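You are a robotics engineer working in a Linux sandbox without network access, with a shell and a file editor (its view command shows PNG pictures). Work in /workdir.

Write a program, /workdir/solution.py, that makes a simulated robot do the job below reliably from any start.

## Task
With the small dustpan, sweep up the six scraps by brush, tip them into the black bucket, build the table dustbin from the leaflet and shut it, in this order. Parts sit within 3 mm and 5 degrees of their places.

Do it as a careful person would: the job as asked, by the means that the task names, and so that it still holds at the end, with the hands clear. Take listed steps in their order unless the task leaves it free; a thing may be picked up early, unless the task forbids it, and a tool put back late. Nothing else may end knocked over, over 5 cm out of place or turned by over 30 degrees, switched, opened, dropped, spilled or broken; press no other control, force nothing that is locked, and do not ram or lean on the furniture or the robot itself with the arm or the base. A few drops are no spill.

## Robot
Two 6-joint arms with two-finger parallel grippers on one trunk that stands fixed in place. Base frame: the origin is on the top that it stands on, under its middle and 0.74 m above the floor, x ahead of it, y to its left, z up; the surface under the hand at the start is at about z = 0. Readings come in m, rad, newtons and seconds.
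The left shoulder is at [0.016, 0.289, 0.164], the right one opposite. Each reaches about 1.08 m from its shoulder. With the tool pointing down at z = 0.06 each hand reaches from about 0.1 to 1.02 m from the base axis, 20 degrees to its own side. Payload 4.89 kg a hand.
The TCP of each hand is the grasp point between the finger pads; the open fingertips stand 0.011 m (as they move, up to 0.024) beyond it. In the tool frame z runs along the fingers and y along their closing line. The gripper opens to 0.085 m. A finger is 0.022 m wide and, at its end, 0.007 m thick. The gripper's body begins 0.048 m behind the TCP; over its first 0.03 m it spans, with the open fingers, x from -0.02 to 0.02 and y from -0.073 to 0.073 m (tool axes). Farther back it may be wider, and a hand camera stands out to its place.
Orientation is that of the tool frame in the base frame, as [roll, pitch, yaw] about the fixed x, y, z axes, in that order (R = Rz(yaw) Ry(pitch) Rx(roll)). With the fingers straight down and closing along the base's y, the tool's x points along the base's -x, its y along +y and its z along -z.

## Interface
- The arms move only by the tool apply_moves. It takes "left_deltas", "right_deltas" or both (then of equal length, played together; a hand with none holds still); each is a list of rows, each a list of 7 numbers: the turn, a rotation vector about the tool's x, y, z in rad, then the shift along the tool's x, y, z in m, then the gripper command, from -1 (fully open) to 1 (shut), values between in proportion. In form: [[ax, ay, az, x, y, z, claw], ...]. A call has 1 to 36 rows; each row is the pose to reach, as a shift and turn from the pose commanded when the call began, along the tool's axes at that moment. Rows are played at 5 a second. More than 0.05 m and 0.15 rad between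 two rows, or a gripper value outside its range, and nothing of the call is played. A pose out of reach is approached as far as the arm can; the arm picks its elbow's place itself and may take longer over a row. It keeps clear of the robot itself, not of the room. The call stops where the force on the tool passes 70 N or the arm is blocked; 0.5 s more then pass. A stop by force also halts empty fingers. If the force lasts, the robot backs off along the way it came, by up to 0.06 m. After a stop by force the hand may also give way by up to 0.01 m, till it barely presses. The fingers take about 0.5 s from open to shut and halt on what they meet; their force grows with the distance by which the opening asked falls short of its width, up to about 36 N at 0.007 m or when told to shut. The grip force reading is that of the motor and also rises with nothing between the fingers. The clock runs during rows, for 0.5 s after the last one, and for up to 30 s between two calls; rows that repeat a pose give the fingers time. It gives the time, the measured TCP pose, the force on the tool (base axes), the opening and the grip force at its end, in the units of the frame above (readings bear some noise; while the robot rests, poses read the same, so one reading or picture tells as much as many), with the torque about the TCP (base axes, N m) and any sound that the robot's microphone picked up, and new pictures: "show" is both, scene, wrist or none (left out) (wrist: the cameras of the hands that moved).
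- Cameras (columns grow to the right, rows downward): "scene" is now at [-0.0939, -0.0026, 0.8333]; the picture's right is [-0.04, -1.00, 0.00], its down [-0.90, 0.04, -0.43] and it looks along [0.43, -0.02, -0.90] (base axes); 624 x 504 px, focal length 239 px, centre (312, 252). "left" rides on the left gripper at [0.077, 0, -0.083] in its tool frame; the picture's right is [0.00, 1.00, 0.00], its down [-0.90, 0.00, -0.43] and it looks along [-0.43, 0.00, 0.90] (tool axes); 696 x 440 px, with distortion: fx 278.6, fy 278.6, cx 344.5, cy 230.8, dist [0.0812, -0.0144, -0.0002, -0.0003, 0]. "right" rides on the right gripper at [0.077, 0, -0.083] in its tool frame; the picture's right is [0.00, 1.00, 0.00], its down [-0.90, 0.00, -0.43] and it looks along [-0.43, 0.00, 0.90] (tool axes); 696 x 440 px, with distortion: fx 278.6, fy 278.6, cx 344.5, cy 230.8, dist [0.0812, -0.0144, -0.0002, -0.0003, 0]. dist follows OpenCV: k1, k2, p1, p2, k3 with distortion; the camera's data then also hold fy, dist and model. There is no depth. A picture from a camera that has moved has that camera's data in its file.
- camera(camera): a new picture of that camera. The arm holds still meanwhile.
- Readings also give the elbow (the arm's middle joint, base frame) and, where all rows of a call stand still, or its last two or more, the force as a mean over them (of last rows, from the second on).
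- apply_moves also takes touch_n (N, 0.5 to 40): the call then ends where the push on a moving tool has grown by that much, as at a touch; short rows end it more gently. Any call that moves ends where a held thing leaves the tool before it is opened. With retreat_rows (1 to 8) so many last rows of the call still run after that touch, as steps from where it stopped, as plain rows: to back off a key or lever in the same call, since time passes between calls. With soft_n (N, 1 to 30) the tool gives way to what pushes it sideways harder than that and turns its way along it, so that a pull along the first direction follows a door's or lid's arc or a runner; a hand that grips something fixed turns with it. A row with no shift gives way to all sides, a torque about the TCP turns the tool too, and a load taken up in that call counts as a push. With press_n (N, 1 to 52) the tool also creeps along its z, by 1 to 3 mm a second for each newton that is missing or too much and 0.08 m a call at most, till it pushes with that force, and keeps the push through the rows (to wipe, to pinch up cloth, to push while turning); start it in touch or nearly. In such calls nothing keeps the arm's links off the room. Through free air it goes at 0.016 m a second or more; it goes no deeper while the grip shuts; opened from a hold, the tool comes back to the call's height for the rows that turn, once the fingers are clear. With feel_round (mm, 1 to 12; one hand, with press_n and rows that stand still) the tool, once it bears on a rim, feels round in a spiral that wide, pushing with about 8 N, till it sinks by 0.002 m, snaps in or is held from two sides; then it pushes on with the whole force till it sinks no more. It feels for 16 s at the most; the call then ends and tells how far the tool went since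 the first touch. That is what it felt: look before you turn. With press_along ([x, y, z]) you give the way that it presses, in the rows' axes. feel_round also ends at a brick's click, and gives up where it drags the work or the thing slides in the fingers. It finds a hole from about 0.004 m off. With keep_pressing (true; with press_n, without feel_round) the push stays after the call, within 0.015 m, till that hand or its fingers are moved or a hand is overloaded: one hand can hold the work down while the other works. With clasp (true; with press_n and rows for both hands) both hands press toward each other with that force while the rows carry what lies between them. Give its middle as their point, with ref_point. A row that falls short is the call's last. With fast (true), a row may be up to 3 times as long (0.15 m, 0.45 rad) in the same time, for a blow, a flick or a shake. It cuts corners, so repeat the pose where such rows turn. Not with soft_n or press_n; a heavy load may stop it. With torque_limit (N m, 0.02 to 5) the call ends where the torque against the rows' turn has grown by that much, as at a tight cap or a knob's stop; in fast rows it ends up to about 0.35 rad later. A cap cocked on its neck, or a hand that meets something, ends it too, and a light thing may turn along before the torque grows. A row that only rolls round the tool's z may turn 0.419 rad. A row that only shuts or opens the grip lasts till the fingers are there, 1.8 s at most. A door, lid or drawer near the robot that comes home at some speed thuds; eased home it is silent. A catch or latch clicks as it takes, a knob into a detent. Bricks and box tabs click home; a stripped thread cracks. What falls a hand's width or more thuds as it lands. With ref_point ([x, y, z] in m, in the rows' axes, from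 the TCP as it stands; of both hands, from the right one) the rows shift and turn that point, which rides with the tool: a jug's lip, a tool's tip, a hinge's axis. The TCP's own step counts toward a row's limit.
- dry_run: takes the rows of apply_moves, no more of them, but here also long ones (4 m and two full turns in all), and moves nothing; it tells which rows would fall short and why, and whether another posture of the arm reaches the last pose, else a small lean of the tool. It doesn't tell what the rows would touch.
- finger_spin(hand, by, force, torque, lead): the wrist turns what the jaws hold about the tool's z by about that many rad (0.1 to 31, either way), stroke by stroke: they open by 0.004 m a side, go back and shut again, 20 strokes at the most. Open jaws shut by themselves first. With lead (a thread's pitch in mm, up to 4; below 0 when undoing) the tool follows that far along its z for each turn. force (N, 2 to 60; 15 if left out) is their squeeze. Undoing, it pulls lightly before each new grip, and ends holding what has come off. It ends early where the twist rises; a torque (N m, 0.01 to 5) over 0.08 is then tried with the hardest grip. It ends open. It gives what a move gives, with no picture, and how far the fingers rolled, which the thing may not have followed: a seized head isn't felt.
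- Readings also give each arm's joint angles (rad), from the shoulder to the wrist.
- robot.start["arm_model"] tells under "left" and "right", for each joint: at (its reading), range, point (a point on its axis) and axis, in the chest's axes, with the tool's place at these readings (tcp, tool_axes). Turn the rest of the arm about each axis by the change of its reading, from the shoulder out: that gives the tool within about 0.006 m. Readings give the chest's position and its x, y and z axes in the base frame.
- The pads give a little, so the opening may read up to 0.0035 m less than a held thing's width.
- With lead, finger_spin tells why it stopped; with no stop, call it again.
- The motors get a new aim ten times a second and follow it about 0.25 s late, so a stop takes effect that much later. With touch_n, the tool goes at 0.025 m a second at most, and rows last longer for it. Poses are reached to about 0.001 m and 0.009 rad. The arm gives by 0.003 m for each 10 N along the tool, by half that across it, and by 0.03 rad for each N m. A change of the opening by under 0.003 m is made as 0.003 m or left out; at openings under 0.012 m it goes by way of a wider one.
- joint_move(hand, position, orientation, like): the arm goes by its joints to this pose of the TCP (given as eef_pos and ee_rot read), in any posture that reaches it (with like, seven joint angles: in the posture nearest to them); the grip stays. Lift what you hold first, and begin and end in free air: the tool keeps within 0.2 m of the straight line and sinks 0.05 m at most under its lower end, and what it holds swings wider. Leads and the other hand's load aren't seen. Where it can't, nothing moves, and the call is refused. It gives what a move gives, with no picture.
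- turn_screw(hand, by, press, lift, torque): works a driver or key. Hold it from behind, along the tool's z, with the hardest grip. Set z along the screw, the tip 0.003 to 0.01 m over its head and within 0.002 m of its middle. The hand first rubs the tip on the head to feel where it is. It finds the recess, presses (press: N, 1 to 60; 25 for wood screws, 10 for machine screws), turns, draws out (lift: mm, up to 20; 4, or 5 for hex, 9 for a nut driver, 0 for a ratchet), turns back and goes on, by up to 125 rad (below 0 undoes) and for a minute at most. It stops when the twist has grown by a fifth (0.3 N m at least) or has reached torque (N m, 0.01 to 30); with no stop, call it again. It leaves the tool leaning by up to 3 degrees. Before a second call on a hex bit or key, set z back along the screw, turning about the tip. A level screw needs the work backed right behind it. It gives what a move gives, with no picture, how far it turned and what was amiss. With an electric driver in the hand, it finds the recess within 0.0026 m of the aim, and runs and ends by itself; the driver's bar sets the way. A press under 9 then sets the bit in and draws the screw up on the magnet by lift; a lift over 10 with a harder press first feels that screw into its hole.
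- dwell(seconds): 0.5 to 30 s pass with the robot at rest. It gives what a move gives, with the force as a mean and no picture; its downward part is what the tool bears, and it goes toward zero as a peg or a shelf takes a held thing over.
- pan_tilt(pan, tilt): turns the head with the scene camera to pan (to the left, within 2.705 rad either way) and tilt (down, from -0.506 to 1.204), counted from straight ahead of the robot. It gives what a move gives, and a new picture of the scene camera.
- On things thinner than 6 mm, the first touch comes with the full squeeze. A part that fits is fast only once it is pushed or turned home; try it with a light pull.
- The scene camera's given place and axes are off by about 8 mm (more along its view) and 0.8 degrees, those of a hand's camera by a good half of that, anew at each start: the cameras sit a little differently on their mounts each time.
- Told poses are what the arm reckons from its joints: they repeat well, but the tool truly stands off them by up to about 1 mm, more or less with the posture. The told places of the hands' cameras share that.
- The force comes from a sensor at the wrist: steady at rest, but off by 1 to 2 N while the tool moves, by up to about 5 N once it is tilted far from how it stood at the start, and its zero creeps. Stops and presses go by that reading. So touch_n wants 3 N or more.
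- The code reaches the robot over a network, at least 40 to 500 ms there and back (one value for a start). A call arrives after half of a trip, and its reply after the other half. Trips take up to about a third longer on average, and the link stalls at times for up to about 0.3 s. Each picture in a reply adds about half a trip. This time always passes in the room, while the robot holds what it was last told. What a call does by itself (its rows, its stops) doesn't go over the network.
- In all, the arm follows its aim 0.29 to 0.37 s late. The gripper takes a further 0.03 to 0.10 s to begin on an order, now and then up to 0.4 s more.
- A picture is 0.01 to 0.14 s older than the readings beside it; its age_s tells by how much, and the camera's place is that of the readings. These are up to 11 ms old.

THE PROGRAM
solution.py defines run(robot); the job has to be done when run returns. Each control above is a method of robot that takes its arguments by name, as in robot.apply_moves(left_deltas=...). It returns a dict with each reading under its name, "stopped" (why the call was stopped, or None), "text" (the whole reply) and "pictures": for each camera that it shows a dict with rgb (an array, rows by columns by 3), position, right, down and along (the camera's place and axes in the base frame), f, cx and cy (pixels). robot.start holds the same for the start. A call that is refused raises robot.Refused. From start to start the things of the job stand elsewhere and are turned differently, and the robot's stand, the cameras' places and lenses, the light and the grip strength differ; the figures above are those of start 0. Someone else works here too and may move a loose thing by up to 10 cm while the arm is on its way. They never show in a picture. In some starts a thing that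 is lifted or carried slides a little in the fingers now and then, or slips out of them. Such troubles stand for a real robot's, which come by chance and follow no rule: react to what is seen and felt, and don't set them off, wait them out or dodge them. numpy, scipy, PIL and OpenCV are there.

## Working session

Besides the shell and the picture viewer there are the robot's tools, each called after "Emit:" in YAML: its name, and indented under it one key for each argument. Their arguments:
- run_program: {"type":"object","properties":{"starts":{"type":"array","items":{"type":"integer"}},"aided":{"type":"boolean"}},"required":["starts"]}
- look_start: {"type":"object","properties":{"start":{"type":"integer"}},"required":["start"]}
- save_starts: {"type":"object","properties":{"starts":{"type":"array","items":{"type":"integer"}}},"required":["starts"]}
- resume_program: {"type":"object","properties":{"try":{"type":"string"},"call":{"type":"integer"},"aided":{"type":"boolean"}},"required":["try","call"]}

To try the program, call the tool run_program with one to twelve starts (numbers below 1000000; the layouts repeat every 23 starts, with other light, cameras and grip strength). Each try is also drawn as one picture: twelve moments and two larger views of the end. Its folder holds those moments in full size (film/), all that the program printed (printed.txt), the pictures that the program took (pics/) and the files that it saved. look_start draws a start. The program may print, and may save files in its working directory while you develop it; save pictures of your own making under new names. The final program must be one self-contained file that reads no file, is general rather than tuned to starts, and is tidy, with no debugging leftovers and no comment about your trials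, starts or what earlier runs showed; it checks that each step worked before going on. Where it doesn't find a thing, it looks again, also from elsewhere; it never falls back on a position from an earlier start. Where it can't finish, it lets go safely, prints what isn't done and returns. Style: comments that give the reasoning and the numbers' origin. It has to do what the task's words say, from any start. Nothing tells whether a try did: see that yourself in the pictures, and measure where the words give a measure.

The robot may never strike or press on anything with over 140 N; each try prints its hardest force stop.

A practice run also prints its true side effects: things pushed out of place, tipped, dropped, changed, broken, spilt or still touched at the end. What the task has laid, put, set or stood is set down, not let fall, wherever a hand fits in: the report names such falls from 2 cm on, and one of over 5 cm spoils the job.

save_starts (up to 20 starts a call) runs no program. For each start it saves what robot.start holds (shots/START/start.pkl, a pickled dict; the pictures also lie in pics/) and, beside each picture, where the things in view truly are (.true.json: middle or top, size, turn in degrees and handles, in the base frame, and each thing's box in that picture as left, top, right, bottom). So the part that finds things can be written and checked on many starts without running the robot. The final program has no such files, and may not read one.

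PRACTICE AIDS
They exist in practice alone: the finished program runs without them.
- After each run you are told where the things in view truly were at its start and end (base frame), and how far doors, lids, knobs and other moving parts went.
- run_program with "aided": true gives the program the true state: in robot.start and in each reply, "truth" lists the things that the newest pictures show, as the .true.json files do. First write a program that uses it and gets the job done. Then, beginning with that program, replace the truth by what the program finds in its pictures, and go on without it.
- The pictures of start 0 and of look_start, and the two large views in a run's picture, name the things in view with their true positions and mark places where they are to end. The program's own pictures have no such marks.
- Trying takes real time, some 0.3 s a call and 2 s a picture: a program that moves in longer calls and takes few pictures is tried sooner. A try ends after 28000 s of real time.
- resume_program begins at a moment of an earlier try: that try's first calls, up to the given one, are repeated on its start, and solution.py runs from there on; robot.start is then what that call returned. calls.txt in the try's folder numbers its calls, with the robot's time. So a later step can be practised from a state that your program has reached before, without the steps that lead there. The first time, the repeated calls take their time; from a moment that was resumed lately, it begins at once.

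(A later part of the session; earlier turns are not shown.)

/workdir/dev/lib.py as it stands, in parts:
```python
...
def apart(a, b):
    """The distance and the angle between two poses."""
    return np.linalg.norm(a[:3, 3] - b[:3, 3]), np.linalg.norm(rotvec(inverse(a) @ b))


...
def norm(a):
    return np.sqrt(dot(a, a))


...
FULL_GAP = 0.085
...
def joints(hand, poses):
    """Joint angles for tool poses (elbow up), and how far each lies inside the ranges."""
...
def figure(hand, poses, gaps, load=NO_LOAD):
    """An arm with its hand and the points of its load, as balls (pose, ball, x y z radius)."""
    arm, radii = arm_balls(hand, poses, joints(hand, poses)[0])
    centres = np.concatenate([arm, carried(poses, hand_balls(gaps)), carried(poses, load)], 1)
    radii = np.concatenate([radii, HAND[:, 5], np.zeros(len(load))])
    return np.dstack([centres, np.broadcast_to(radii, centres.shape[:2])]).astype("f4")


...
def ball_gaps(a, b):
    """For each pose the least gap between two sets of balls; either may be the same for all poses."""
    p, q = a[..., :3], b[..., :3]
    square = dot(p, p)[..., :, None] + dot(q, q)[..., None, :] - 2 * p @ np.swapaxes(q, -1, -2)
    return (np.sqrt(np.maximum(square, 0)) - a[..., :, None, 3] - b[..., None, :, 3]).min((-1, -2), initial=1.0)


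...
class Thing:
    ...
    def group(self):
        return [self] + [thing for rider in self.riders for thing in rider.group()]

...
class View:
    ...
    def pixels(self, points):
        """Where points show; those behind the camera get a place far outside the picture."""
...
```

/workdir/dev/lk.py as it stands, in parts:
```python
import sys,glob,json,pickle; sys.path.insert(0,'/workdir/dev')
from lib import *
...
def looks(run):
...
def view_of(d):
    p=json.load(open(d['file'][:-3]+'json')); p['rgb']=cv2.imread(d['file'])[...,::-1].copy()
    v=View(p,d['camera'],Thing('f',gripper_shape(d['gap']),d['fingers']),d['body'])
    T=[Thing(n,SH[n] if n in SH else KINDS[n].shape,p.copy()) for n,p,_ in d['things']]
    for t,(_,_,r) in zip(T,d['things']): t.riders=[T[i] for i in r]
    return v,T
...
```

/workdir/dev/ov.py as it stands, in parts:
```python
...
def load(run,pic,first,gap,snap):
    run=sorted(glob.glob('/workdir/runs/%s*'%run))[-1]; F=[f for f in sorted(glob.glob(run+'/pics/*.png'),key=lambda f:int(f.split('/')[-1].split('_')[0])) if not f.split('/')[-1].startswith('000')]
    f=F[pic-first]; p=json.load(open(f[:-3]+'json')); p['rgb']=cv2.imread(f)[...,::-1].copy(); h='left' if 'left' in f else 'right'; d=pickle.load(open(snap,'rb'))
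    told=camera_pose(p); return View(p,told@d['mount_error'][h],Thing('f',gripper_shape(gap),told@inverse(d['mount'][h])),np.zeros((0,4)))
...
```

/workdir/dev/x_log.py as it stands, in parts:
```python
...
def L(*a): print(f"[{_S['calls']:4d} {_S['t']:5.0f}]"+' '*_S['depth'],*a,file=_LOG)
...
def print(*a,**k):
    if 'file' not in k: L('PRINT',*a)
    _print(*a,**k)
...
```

```bash
cd /workdir && cat > dev/dry3.py <<'EOF'
import sys,pickle,re,collections; sys.path.insert(0,'dev')
from lib import *
out=pickle.load(open('runs/047_start1/dry.pkl','rb')); n=0
for k,(path,routed,t) in enumerate(out):
    m=re.search(r'\(row (\d+): ([^;]*);',t)
    if m and routed and ('joint 6' in t or 'posture' in m.group(2) or 'other arm' in t):
        i=int(m.group(1))-1; q=joints('left',path)[0]; n+=1
        if n<9 or 'joint 6' not in t: print(k,i,len(path),m.group(2)[:22],np.round(q[[0,max(i-1,0),i,-1],5],2),np.round(q[i,:5],2),np.round(path[i][:3,3],2),round(apart(path[max(i-1,0)],path[i])[1],2))
d=pickle.load(open('shots/1/start.pkl','rb')); print([j['range'] for j in (d['arm_model']['left']['joints'] if 'joints' in d['arm_model']['left'] else [])] or d['arm_model']['left'].keys())
EOF
OMP_NUM_THREADS=1 python3 dev/dry3.py
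```

```text
0 18 24 joint 6 at its end (1  [ 0.94 -1.9  -2.09 -2.86] [ 1.05 -0.36  2.44  2.07  1.57] [0.09 0.1  0.13] 0.2
2 23 24 joint 6 at its end (1  [ 0.94 -1.63 -1.73 -1.73] [ 1.4  -0.07  1.67  1.54  2.17] [ 0.14 -0.02  0.37] 0.1
15 19 24 joint 6 at its end (1  [ 0.94 -1.78 -1.95 -2.52] [1.38 0.44 1.7  2.14 1.57] [ 0.05 -0.21  0.1 ] 0.2
19 18 24 joint 6 at its end (1  [ 0.94 -1.87 -2.05 -2.8 ] [ 1.27 -0.03  1.62  1.59  1.57] [ 0.07 -0.08  0.34] 0.2
24 18 24 joint 6 at its end (1  [ 0.94 -1.64 -1.81 -2.53] [1.43 0.34 1.75 2.09 1.57] [ 0.01 -0.17  0.13] 0.2
27 16 24 the arm would meet the [0.94 2.05 2.15 2.55] [1.24 0.42 1.15 1.18 1.77] [ 0.17 -0.14  0.29] 0.08
29 19 24 the arm would meet the [ 0.94 -1.04 -1.1  -1.36] [1.32 0.62 0.91 0.78 1.56] [ 0.06 -0.14  0.28] 0.1
43 21 24 the arm would meet the [0.94 0.98 0.98 0.98] [1.22 0.53 1.18 1.43 1.48] [ 0.13 -0.23  0.22] 0.02
50 15 24 the arm would meet the [0.94 0.56 0.54 0.35] [1.29 0.38 1.22 1.4  1.56] [ 0.09 -0.19  0.29] 0.03
106 22 24 the arm would meet the [ 0.94 -0.65 -0.72 -0.76] [1.56 0.69 0.86 1.31 1.73] [-0.02 -0.28  0.24] 0.1
153 20 24 the arm would meet the [ 0.94 -1.43 -1.55 -1.86] [1.58 0.49 1.   0.86 2.09] [ 0.04 -0.13  0.34] 0.2
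158 23 24 the arm would meet the [0.94 1.22 1.23 1.23] [1.4  0.78 0.78 0.76 2.05] [ 0.14 -0.18  0.25] 0.03
180 21 24 the arm would meet the [0.94 1.99 2.03 2.09] [1.49 0.67 0.85 0.69 1.71] [ 0.   -0.13  0.28] 0.05
283 22 24 the arm can't take tha [-0.23  1.95  2.09  2.18] [-1.36 -0.58  2.36  1.31  2.34] [0.06 0.58 0.24] 0.15
368 22 24 the arm can't take tha [-0.23 -1.23 -1.29 -1.34] [ 1.84 -0.95  2.34  1.19  2.43] [0.08 0.3  0.31] 0.15
dict_keys(['at', 'range', 'point', 'axis', 'slides', 'tcp', 'tool_axes'])
```

```bash
cd /workdir && W=170 ./lg 046_start0 | awk -F'[][ ]+' '$2>=774 && $2<=1130' | grep -v -E "RAISE|find|scan|locate" | cut -c1-140 | head -70; cat dev/pp.py; ls runs/046_start0/pics | head -3
```

```text
[ 774 2000] fu pan pic148 0.59/319 d[ 1.3 -0.9 0. ] 0.2deg (236.3 -150.2 0.0 y90 t0.0) | T [1. 1. 0.] y90.0 t0
[ 774 2000] brush_in 0.0
[ 774 2000] pick brush <right w34 c0.27 at[ 0. 0. 55.] lean0>
[ 780 2012] fu brush pic149 0.70/101 d[-0.4 0.2 0. ] 0.1deg (436.3 -291.1 -0.0 y-10 t0.0) | T [-0. 0. 16.] y-10.0 t0
[ 785 2022] hold brush pic150 0.54/115 0.58/115 d[-1.1 0.6 0.1] r[-0.2 -0.1 0.3] (437.0 -291.8 25.0 y-10 t0.3) | T [-1. -0. 16.] y-10.0 t1
[ 793 2039] fu pan pic152 0.55/641 d[0.6 0.5 0. ] 0.1deg (236.9 -149.8 0.0 y90 t0.0) | T [1. 0. 0.] y90.0 t0
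[ 793 2039] scraps pic 152 [(0, -57)]
[ 798 2053] hold brush pic153 0.55/114 0.57/114 d[-1.2 0.9 0.1] r[-0.2 -0.4 -0.1] (350.8 -149.7 35.3 y90 t0.4) | T [ 0. -1. 17.] y90.0 t0
[ 800 2058] feel right True left [ 0.3 0.2 -4.5] F [-1. 0. 1.]
[ 804 2068] stroke True
[ 816 2093] fu pan pic155 NOT 0.14/663 d[0. 0. 0.] 0.0deg (236.9 -149.8 0.0 y90 t0.0) | T [-69. 9. 0.] y84.0 t0
[ 828 2114] scraps pic 158 [(-9, -14)]
[ 832 2125] hold brush pic159 0.53/115 0.59/115 d[-1. 0.6 0.1] r[-0.5 -0.7 0.3] (233.0 -156.4 35.5 y83 t0.7) | T [ 1. -1. 17.] y83.0 t0
[ 834 2130] feel right True left [-0.8 -0.6 -5. ] F [-1. -0. 1.]
[ 838 2139] stroke True
[ 848 2162] fu pan pic161 NOT 0.19/624 d[-0. 0. 0.] 0.0deg (166.2 -149.5 0.0 y84 t0.0) | T [-67. 15. 0.] y79.0 t0
[ 859 2192] TEXT ["left hand out of reach, approached as far as the arm can: row 3 (row 3: the arm would meet the robot's body; short by 0.0
[ 859 2192] PRINT Trouble: the left hand fell 0.227 m and 1.36 rad short.
[ 865 2214] feel right True left [ -0.9 -0.2 -10.3] F [-1. -0. 2.]
[ 868 2219] lose brush
[ 868 2219] brush_in 0.25
[ 878 2241] pick brush <right w34 c0.32 at[ 0. 0. 55.] lean0>
[ 882 2248] fu brush pic167 0.71/103 d[0. 0.4 0. ] 0.0deg (436.7 -290.2 0.0 y-12 t0.0) | T [ 0. -1. 16.] y-12.0 t0
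[ 887 2258] hold brush pic168 0.54/115 0.57/116 d[-1.6 0.6 0.1] r[-0.3 -0.2 0.3] (437.7 -290.1 24.5 y-12 t0.1) | T [-1. 0. 17.] y-12.0 t0
[ 895 2275] fu pan pic170 NOT 0.19/624 d[0. 0. 0.] 0.0deg (166.2 -149.5 -0.0 y84 t0.0) | T [-67. 15. 0.] y79.0 t0
[ 907 2301] scraps pic 173 [(-6, -14)]
[ 911 2314] hold brush pic174 0.53/114 0.60/116 d[-1.7 0.7 0. ] r[-0.8 -1.5 0.3] (152.0 -155.5 35.5 y73 t1.3) | T [-0. -2. 17.] y73.0 t0
[ 913 2319] feel right True left [-0.4 -0.7 -5. ] F [-1. 0. 1.]
[ 917 2328] stroke True
[ 928 2362] fu pan pic176 NOT 0.19/603 d[ 0. -0. 0.] 0.0deg (97.5 -143.2 0.0 y79 t0.0) | T [-65. 20. 0.] y75.0 t0
[ 942 2400] scraps pic 179 [(126, -28), (-5, -14)]
[ 942 2400] stroke False
[ 942 2400] put_back brush
[ 942 2400] put right to(435.9 -291.9 -0.0 y-10 t0.0)
[ 947 2420] hold brush pic180 0.53/115 0.56/115 d[-1.5 0.6 0.1] r[-0.4 -0.3 0.3] (434.9 -291.6 25.7 y-10 t1.4) | T [-1. -0. 17.] y-10.0 t2
[ 949 2424] feel right True left [-0.4 0.1 -3.8] F [-2. -1. 1.]
[ 953 2429] fu brush pic181 0.67/107 d[ 2.4 -0.9 0. ] 0.2deg (438.3 -292.8 -0.0 y-10 t0.0) | T [-0. -0. 16.] y-10.0 t0
[ 953 2429] tip 0.0
[ 953 2429] pick pan <right w3 c2.45 at[-54. 82. 45.] lean42>
[ 959 2442] fu pan pic182 0.52/302 d[-1.3 1. 0. ] 0.3deg (30.1 -128.3 -0.0 y74 t0.0) | T [ 1. -1. 0.] y75.0 t0
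[ 964 2451] hold pan pic183 0.46/180 0.54/200 d[ 0.7 0.8 -0.6] r[-0.7 -0.7 -0.1] (29.8 -127.0 25.4 y74 t0.6) | T [ 3. -2. 1.] y74.0 t0
[ 969 2462] hold pan pic184 0.47/188 0.51/186 d[ 0.7 0.5 -0.6] r[-0.7 -0.7 0.1] (521.9 -457.2 155.5 y45 t7.8) | T [ 2. -2. 0.] y45.0 t7
[ 969 2462] fu bucket pic184 0.80/61 d[-0.2 -5.3 0. ] 0.0deg (529.6 -469.1 -0.0 y-134 t0.0) | T [-2. 0. 0.] y46.0 t0
[ 973 2476] hold pan pic185 0.46/188 0.51/192 d[ 0.7 0.6 -0.5] r[-0.7 -0.7 0.1] (522.6 -461.7 155.5 y46 t8.2) | T [ 2. -3. 1.] y45.0 t8
[ 973 2476] put_back pan
[ 976 2485] feel right True left [ -0.6 1. -10.9] F [-4. -1. 3.]
[ 979 2490] lose pan
[ 979 2490] bring pan
[ 989 2505] pick pan <left w18 c2.18 at[ 0. 138. 44.] lean15>
[ 995 2518] fu pan pic189 0.54/176 d[-1.2 1.1 0. ] 0.3deg (649.4 -380.2 0.0 y45 t0.0) | T [ 2. -2. 0.] y45.0 t0
[1000 2527] hold pan pic190 0.66/88 0.62/84 d[ 0.3 -0.1 -0.9] r[-0.2 -1.2 0. ] (649.9 -380.0 27.7 y46 t1.2) | T [ 2. -2. -1.] y45.0 t0
[1000 2527] put left to(302.6 -489.9 0.0 y25 t0.0)
[1006 2540] hold pan pic191 0.65/83 0.66/85 d[-0.5 -0. 1. ] r[0.3 1.3 0.1] (304.3 -490.0 19.4 y25 t2.5) | T [-0. -1. 1.] y25.0 t1
[1008 2542] hold pan pic192 0.62/88 0.65/83 d[ 0.2 -0. -0.8] r[ 0. -1.1 0.1] (303.7 -489.3 30.4 y25 t2.5) | T [ 0. -3. -1.] y25.0 t1
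[1010 2543] hold pan pic193 0.67/81 0.71/82 d[ 0.3 0. -0.9] r[ 0.3 -1.1 0.2] (303.1 -490.4 25.2 y25 t0.2) | T [ 0. -3. -1.] y25.0 t1
[1012 2547] feel left True left [-1.2 1. -6. ] F [-0. 1. 3.]
[1016 2552] fu pan pic194 0.50/174 d[ 1.2 -0.6 0. ] 0.5deg (304.4 -490.2 0.0 y26 t0.0) | T [ 1. -2. 0.] y26.0 t0
[1056 2633] scraps pic 205 [(41, -137)]
[1066 2654] scraps pic 208 [(41, -137)]
[1066 2654] set_up 0.0
[1066 2654] bring pan
[1066 2654] pick pan <left w18 c1.08 at[ 0. 120. 44.] lean0>
[1072 2684] fu pan pic209 0.57/203 d[0. 0.1 0. ] 0.4deg (304.9 -489.9 0.0 y26 t0.0) | T [ 1. -2. 0.] y26.0 t0
[1077 2693] hold pan pic210 0.59/97 0.59/98 d[ 0.4 -0.3 -0.8] r[-0.2 -1.4 0.2] (305.6 -490.0 28.0 y26 t1.5) | T [ 0. -2. -1.] y26.0 t0
[1077 2693] put left to(74.8 -146.1 0.0 y-105 t0.0)
[1088 2733] hold pan pic211 0.50/97 0.50/105 d[ 0.7 -0.2 -0.8] r[-0.2 -1.3 0.1] (75.8 -147.1 25.5 y-105 t0.3) | T [-4. 2. -1.] y-105.0 t1
[1090 2737] feel left True left [ 0.1 -0.1 -6.5] F [0. 0. 1.]
[1094 2742] fu pan pic212 0.57/211 d[ 0.2 -1.5 0. ] 0.2deg (75.0 -147.2 0.0 y-105 t0.0) | T [-4. 1. 0.] y-105.0 t0
[1094 2742] brush_in 0.0
[1094 2742] pick brush <right w34 c0.25 at[ 0. 0. 55.] lean0>
import sys,glob,cv2,numpy as np
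run=sorted(glob.glob('/workdir/runs/%s*'%sys.argv[1]))[-1]; F=sorted(glob.glob(run+'/pics/*.png')); F=[f for f in F if not f.split('/')[-1].startswith('000')]
ims=[]
for a in sys.argv[2:]:
    f=F[int(a)-1]; im=cv2.imread(f); im=cv2.resize(im,(696,440)); cv2.putText(im,a+' '+f.split('/')[-1],(5,20),0,0.6,(0,255,255),2); ims.append(im)
ims+=[0*ims[0]]*(len(ims)%2 if len(ims)>1 else 0)
cv2.imwrite('/workdir/pics/t.png',np.vstack([np.hstack(ims[i:i+2]) for i in range(0,len(ims),2)]))
000_left.json
000_left.png
000_right.json
```

```bash
cd /workdir && python3 - <<'EOF'
import sys,glob,cv2,numpy as np
sys.path.insert(0,'dev')
from lk import *
print(open('dev/lk.py').read()[:1500])
EOF
cat > dev/crop.py <<'EOF'
# crop.py RUN size x y z pic... : crops round a world point
import sys,glob,cv2,numpy as np
sys.path.insert(0,'/workdir/dev')
from lk import *
run=sys.argv[1]; S=float(sys.argv[2]); L={d['pic']:d for d in looks(run)}; ims=[]
for a in sys.argv[3:]:
    n,*p=a.split(','); v=view_of(L[int(n)])
    if p: pt=np.array(list(map(float,p))+[0])[:3]/1000
    c=v.pixels(pt); r=S/norm(v.camera[:3,3]-pt)*280/2
    M=np.array([[150/r,0,150-c[0]*150/r],[0,150/r,150-c[1]*150/r]])
    im=cv2.warpAffine(v.rgb[...,::-1].copy(),M,(300,300),flags=cv2.INTER_CUBIC); cv2.putText(im,n,(3,14),0,0.5,(0,255,255),1); ims.append(im)
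ims+=[0*ims[0]]*(-len(ims)%4 if len(ims)>4 else 0)
cv2.imwrite('/workdir/pics/t.png',np.vstack([np.hstack(ims[i:i+4]) for i in range(0,len(ims),4)]))
EOF
OMP_NUM_THREADS=1 python3 dev/crop.py 046_start0 0.16 151,270,-150 152 156,170,-150 157 158 159 171,100,-145 173
```

```text
import sys,glob,json,pickle; sys.path.insert(0,'/workdir/dev')
from lib import *
SH={'leaflet':LEAFLET,'table':TABLE,'lid':LID,'scrap':SCRAP}
TN={'bin plinth':'plinth','bin shell':'shell','black bucket':'bucket','liner hoop':'hoop','lid collar':'collar','small dustpan':'pan','hand brush':'brush','small bag roll':'roll','charcoal pod':'pod','brush comb':'comb','brush hook':'hook','label clip':'label'}
def looks(run):
    run=sorted(glob.glob('/workdir/runs/%s*'%run))[-1]; out=[]
    with open(run+'/looks.pkl','rb') as f:
        while True:
            try: out.append(pickle.load(f))
            except EOFError: break
    F=[f for f in sorted(glob.glob(run+'/pics/*.png'),key=lambda f:int(f.split('/')[-1].split('_')[0])) if not f.split('/')[-1].startswith('000')]
    for d,f in zip(out[::-1],F[::-1]): d['file']=f
    return {d['pic']:d for d in out}
def view_of(d):
    p=json.load(open(d['file'][:-3]+'json')); p['rgb']=cv2.imread(d['file'])[...,::-1].copy()
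    v=View(p,d['camera'],Thing('f',gripper_shape(d['gap']),d['fingers']),d['body'])
    T=[Thing(n,SH[n] if n in SH else KINDS[n].shape,p.copy()) for n,p,_ in d['things']]
    for t,(_,_,r) in zip(T,d['things']): t.riders=[T[i] for i in r]
    return v,T
def true_mid(d,t):
    c=[x for x in d['truth'] if TN.get(x['name'])==t.name]
    return min(c,key=lambda x:norm(np.array(x['centre'])-t.middle())) if c else None
def draw(v,things,centre,half=110,zoom=3,gamma=0.6,others=()):
    im=cv2.resize((255*(v.rgb[...,::-1]/255.)**gaTraceback (most recent call last):
  File "/workdir/dev/crop.py", line 5, in <module>
    run=sys.argv[1]; S=float(sys.argv[2]); L={d['pic']:d for d in looks(run)}; ims=[]
                                              ~^^^^^^^
TypeError: 'int' object is not subscriptable
```

View /workdir/pics/t.png

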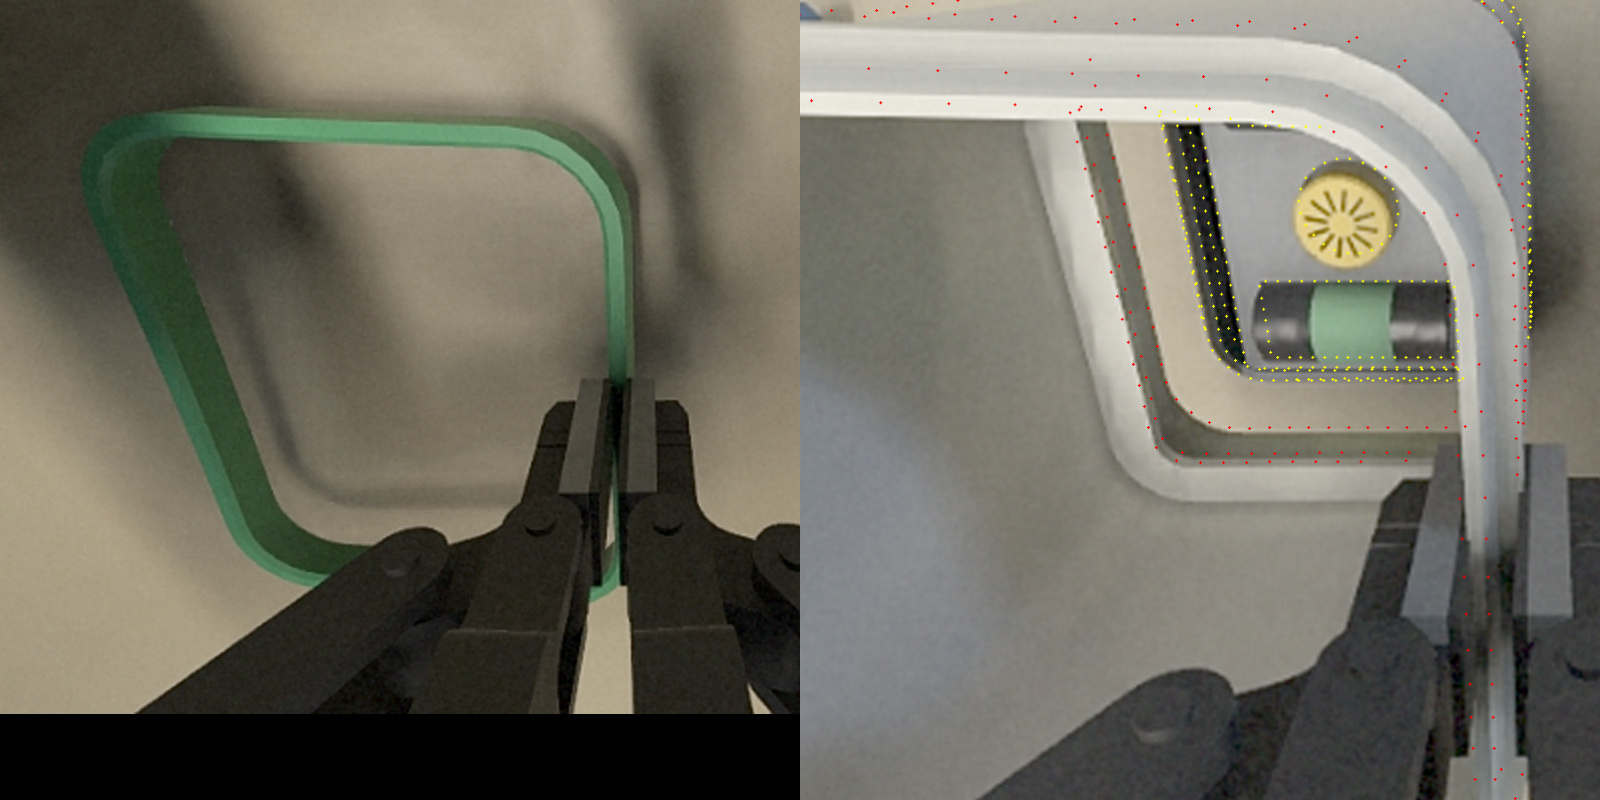

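```bash
cd /workdir && sed -i "s/L={d\['pic'\]:d for d in looks(run)}/L=looks(run)/; s/v=view_of(L\[int(n)\])/v=view_of(L[int(n)])[0]/" dev/crop.py && OMP_NUM_THREADS=1 python3 dev/crop.py 046_start0 0.13 151,270,-150 152 156,170,-150 157 158 159 171,100,-145 173
```

```text
(no output)
```

View /workdir/pics/t.png

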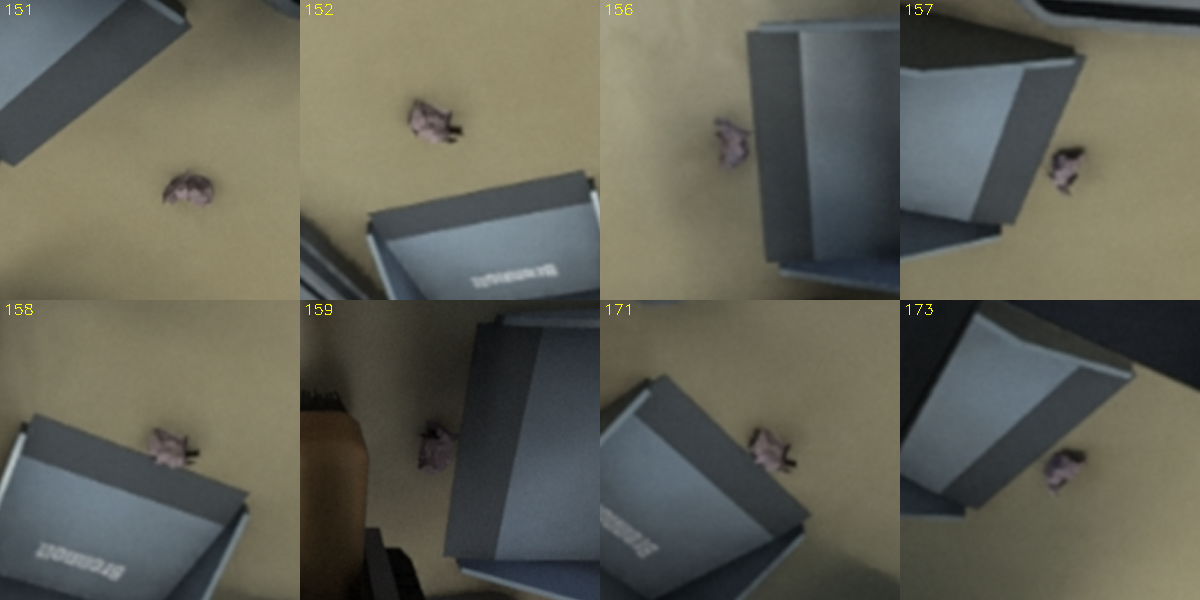

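```bash
cd /workdir && OMP_NUM_THREADS=1 python3 dev/crop.py 046_start0 0.16 248,260,-377 249 250 260 288 290 178,92,2 179; cat dev/st.py
```

```text
# a Builder in the state of a recorded look
from lk import *
import fake
def state(run,pic,snap=None):
    LK=looks(run); d=LK[pic]; v,T=view_of(d); r=fake.Robot(0); j=Builder(r); j.things=T; j.table=j.named('table')
    for t in j.named('plinth').group()*bool(j.named('plinth').riders): t.loose=False
    for h in HANDS:
        p=next((LK[k]['fingers'] for k in sorted(LK,reverse=True) if k<=pic and LK[k]['hand']==h and k==pic),WAITING[h])
        r.r[h+'_eef_pos']=p[:3,3]; r.r[h+'_ee_rot']=Rotation.from_matrix(p[:3,:3]).as_euler('xyz')
    j.reading=r.r; return j,v,d
```

View /workdir/pics/t.png

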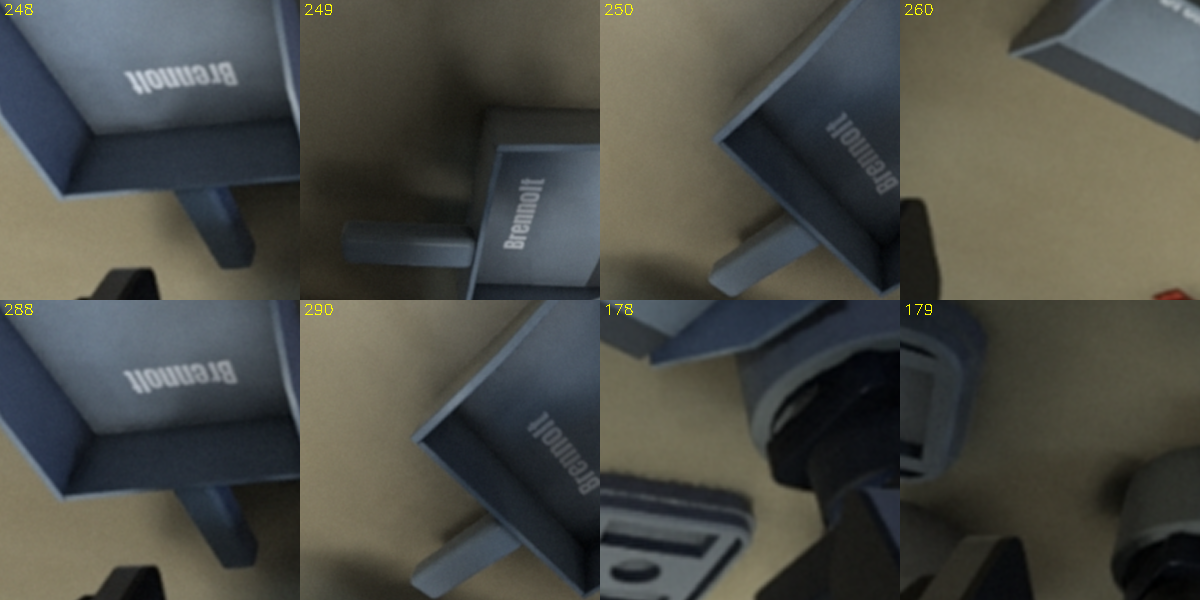

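```bash
cd /workdir && cat > dev/fl.py <<'EOF'
import sys,glob,pickle,cv2,numpy as np
ims=[]
for f in [g for a in sys.argv[1:] for g in sorted(glob.glob(f'/workdir/runs/{a}*/floors.pkl'))]:
    for n,t,s in pickle.load(open(f,'rb')):
        Y,a,b=t[...,0],t[...,1],t[...,2]; g=Y-a/4+b/4-0*a; g=Y-a/2+b/4+a/4-a/8; r=g+a; bl=(r+g)/2-b
        im=np.clip(255*(np.clip(np.exp(np.dstack([bl,g,r]))-12,0,255)/255)**0.6,0,255).astype('u1'); im[~s]=(0,60,0)
        im=cv2.resize(im,None,fx=1.5,fy=1.5); cv2.putText(im,f.split('/')[-2].split('start')[1]+':'+str(n),(2,10),0,0.35,(0,255,255)); ims.append(im)
ims=ims[:48]; ims+=[0*ims[0]]*(-len(ims)%8)
cv2.imwrite('/workdir/pics/t.png',np.vstack([np.hstack(ims[i:i+8]) for i in range(0,len(ims),8)]))
EOF
python3 dev/fl.py 046; python3 - <<'EOF'
import json,glob
d=json.load(open(sorted(glob.glob('/workdir/shots/1/pics/*right*.true.json'))[0]))
for t in (d if isinstance(d,list) else d.get('things',d)):
    if 'brush'==t['name'][-5:] or 'bristles' in t['name']: print({k:v for k,v in t.items() if k!='box'})
EOF
```

```text
{'name': 'hand brush', 'centre': [0.435, -0.242, 0.042], 'size': [0.085, 0.034, 0.024], 'yaw': -10.0, 'tilt': 0, 'foot_top_z': [0.03, 0.054]}
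{'name': 'bristles', 'centre': [0.436, -0.234, 0.015], 'moves': 'turns', 'axis': [0.98, -0.17, 0.0], 'pivot': [0.436, -0.234, 0.03], 'now': -0.0, 'shut_open': [-45.0, 45.0]}
```

View /workdir/pics/t.png

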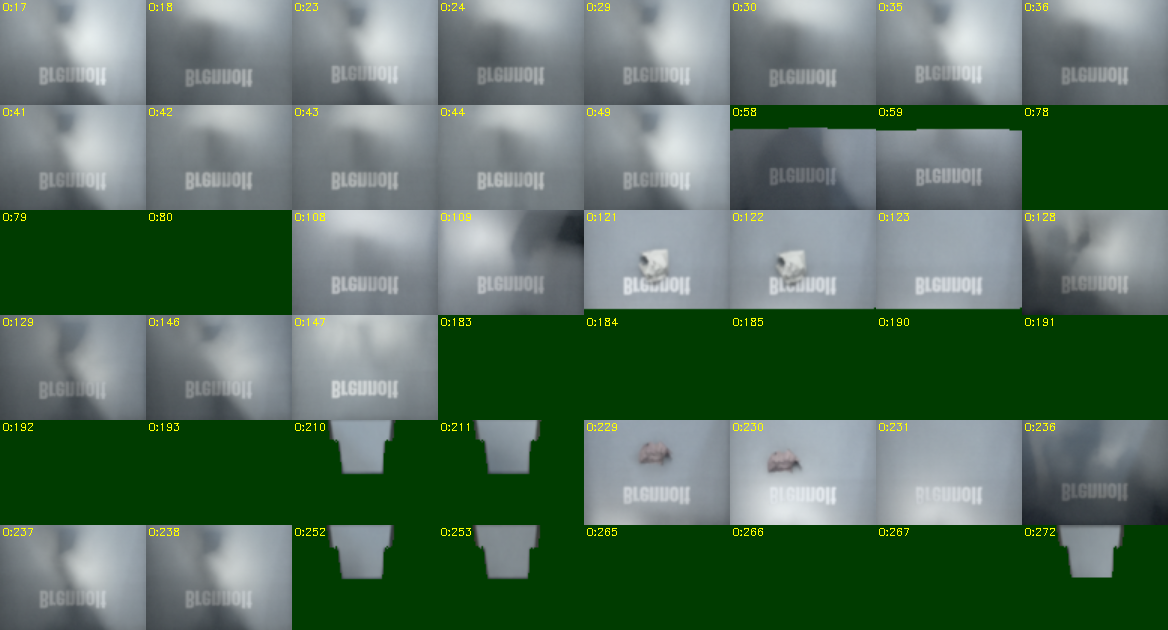

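```bash
cd /workdir && cat > dev/dry2.py <<'EOF'
import sys,pickle,re,collections; sys.path.insert(0,'dev')
from lib import *
out=pickle.load(open('runs/047_start1/dry.pkl','rb'))
good=[];bad=[]
for k,(path,routed,t) in enumerate(out):
    m=re.search(r'\(row (\d+): ([^;]*);',t)
    if not m: good+=list(path[-1:]); continue
    if 'body' in m.group(2): bad.append(path[int(m.group(1))-1])
P=np.array(good+bad); y=np.array([0]*len(good)+[1]*len(bad)); F=figure('left',P,FULL_GAP); mast=P[:,1,3]<0.14
for pole,tr,h in ((0.043,0,0),(0.075,0,0),(0.075,0.05,0.16),(0.075,0.06,0.12),(0.075,0.07,0.12),(0.08,0.07,0.16),(0.08,0.08,0.14)):
  for x in (-0.03,0):
    M=np.array([(0,0,0.01,0.067),(0,0,0.05,0.065)]+[(x,0,z,tr) for z in np.linspace(0.07,h,3) if tr]+[(-0.1,0,z,pole) for z in np.arange(0.08,0.85,0.04)],'f4')
    s=ball_gaps(F[:,4:],M); print(pole,tr,h,x,'bad caught',(s[mast&(y==1)]<0).sum(),'/',(mast&(y==1)).sum(),'good lost',(s[mast&(y==0)]<0).sum(),'/',(mast&(y==0)).sum(),'| own side',(s[~mast&(y==1)]<0).sum(),(s[~mast&(y==0)]<0).sum())
EOF
OMP_NUM_THREADS=1 python3 dev/dry2.py; cat src/10_geometry.py | sed -n 1,45p; cat dev/ed.py
```

```text
0.043 0 0 -0.03 bad caught 3 / 52 good lost 10 / 115 | own side 1 6
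0.043 0 0 0 bad caught 3 / 52 good lost 10 / 115 | own side 1 6
0.075 0 0 -0.03 bad caught 34 / 52 good lost 44 / 115 | own side 3 23
0.075 0 0 0 bad caught 34 / 52 good lost 44 / 115 | own side 3 23
0.075 0.05 0.16 -0.03 bad caught 48 / 52 good lost 49 / 115 | own side 3 23
0.075 0.05 0.16 0 bad caught 49 / 52 good lost 53 / 115 | own side 3 23
0.075 0.06 0.12 -0.03 bad caught 43 / 52 good lost 46 / 115 | own side 3 23
0.075 0.06 0.12 0 bad caught 47 / 52 good lost 48 / 115 | own side 3 23
0.075 0.07 0.12 -0.03 bad caught 47 / 52 good lost 50 / 115 | own side 3 23
0.075 0.07 0.12 0 bad caught 48 / 52 good lost 53 / 115 | own side 3 23
0.08 0.07 0.16 -0.03 bad caught 51 / 52 good lost 62 / 115 | own side 5 27
0.08 0.07 0.16 0 bad caught 51 / 52 good lost 64 / 115 | own side 5 27
0.08 0.08 0.14 -0.03 bad caught 51 / 52 good lost 62 / 115 | own side 5 27
0.08 0.08 0.14 0 bad caught 51 / 52 good lost 66 / 115 | own side 5 27
import collections
import contextlib
import functools
import itertools
import math

import cv2
import numpy as np
from scipy import fft, ndimage, optimize
from scipy.spatial.transform import Rotation

HANDS = ("left", "right")
OTHER = {"left": "right", "right": "left"}
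MM = 0.001
DEG = math.pi / 180
FLIPS = (0, math.pi)
RANDOM = np.random.default_rng(0)


class Trouble(Exception):
    """A step did not work out; the text says what was seen or felt."""


class NoWay(Trouble):
    """No motion was found for a step, and none was begun."""


class Stuck(Exception):
    """Trying again would not help."""


# ---------------------------------------------------------------------------------------
# Geometry. A pose is a 4 x 4 matrix; lengths are in metres and angles in radians.
# ---------------------------------------------------------------------------------------

def shift(x=0.0, y=0.0, z=0.0):
    pose = np.eye(4)
    pose[:3, 3] = x, y, z
    return pose


def turn(x=0.0, y=0.0, z=0.0):
    """The turn with this rotation vector."""
    pose = np.eye(4)
    pose[:3, :3] = cv2.Rodrigues(np.array([x, y, z], float))[0]
def sub(f,a,b):
    import glob
    f=glob.glob('/workdir/src/%s*'%f)[0] if f.isdigit() else f
    s=open(f).read(); assert s.count(a)==1,(f,a,s.count(a)); open(f,'w').write(s.replace(a,b))
```

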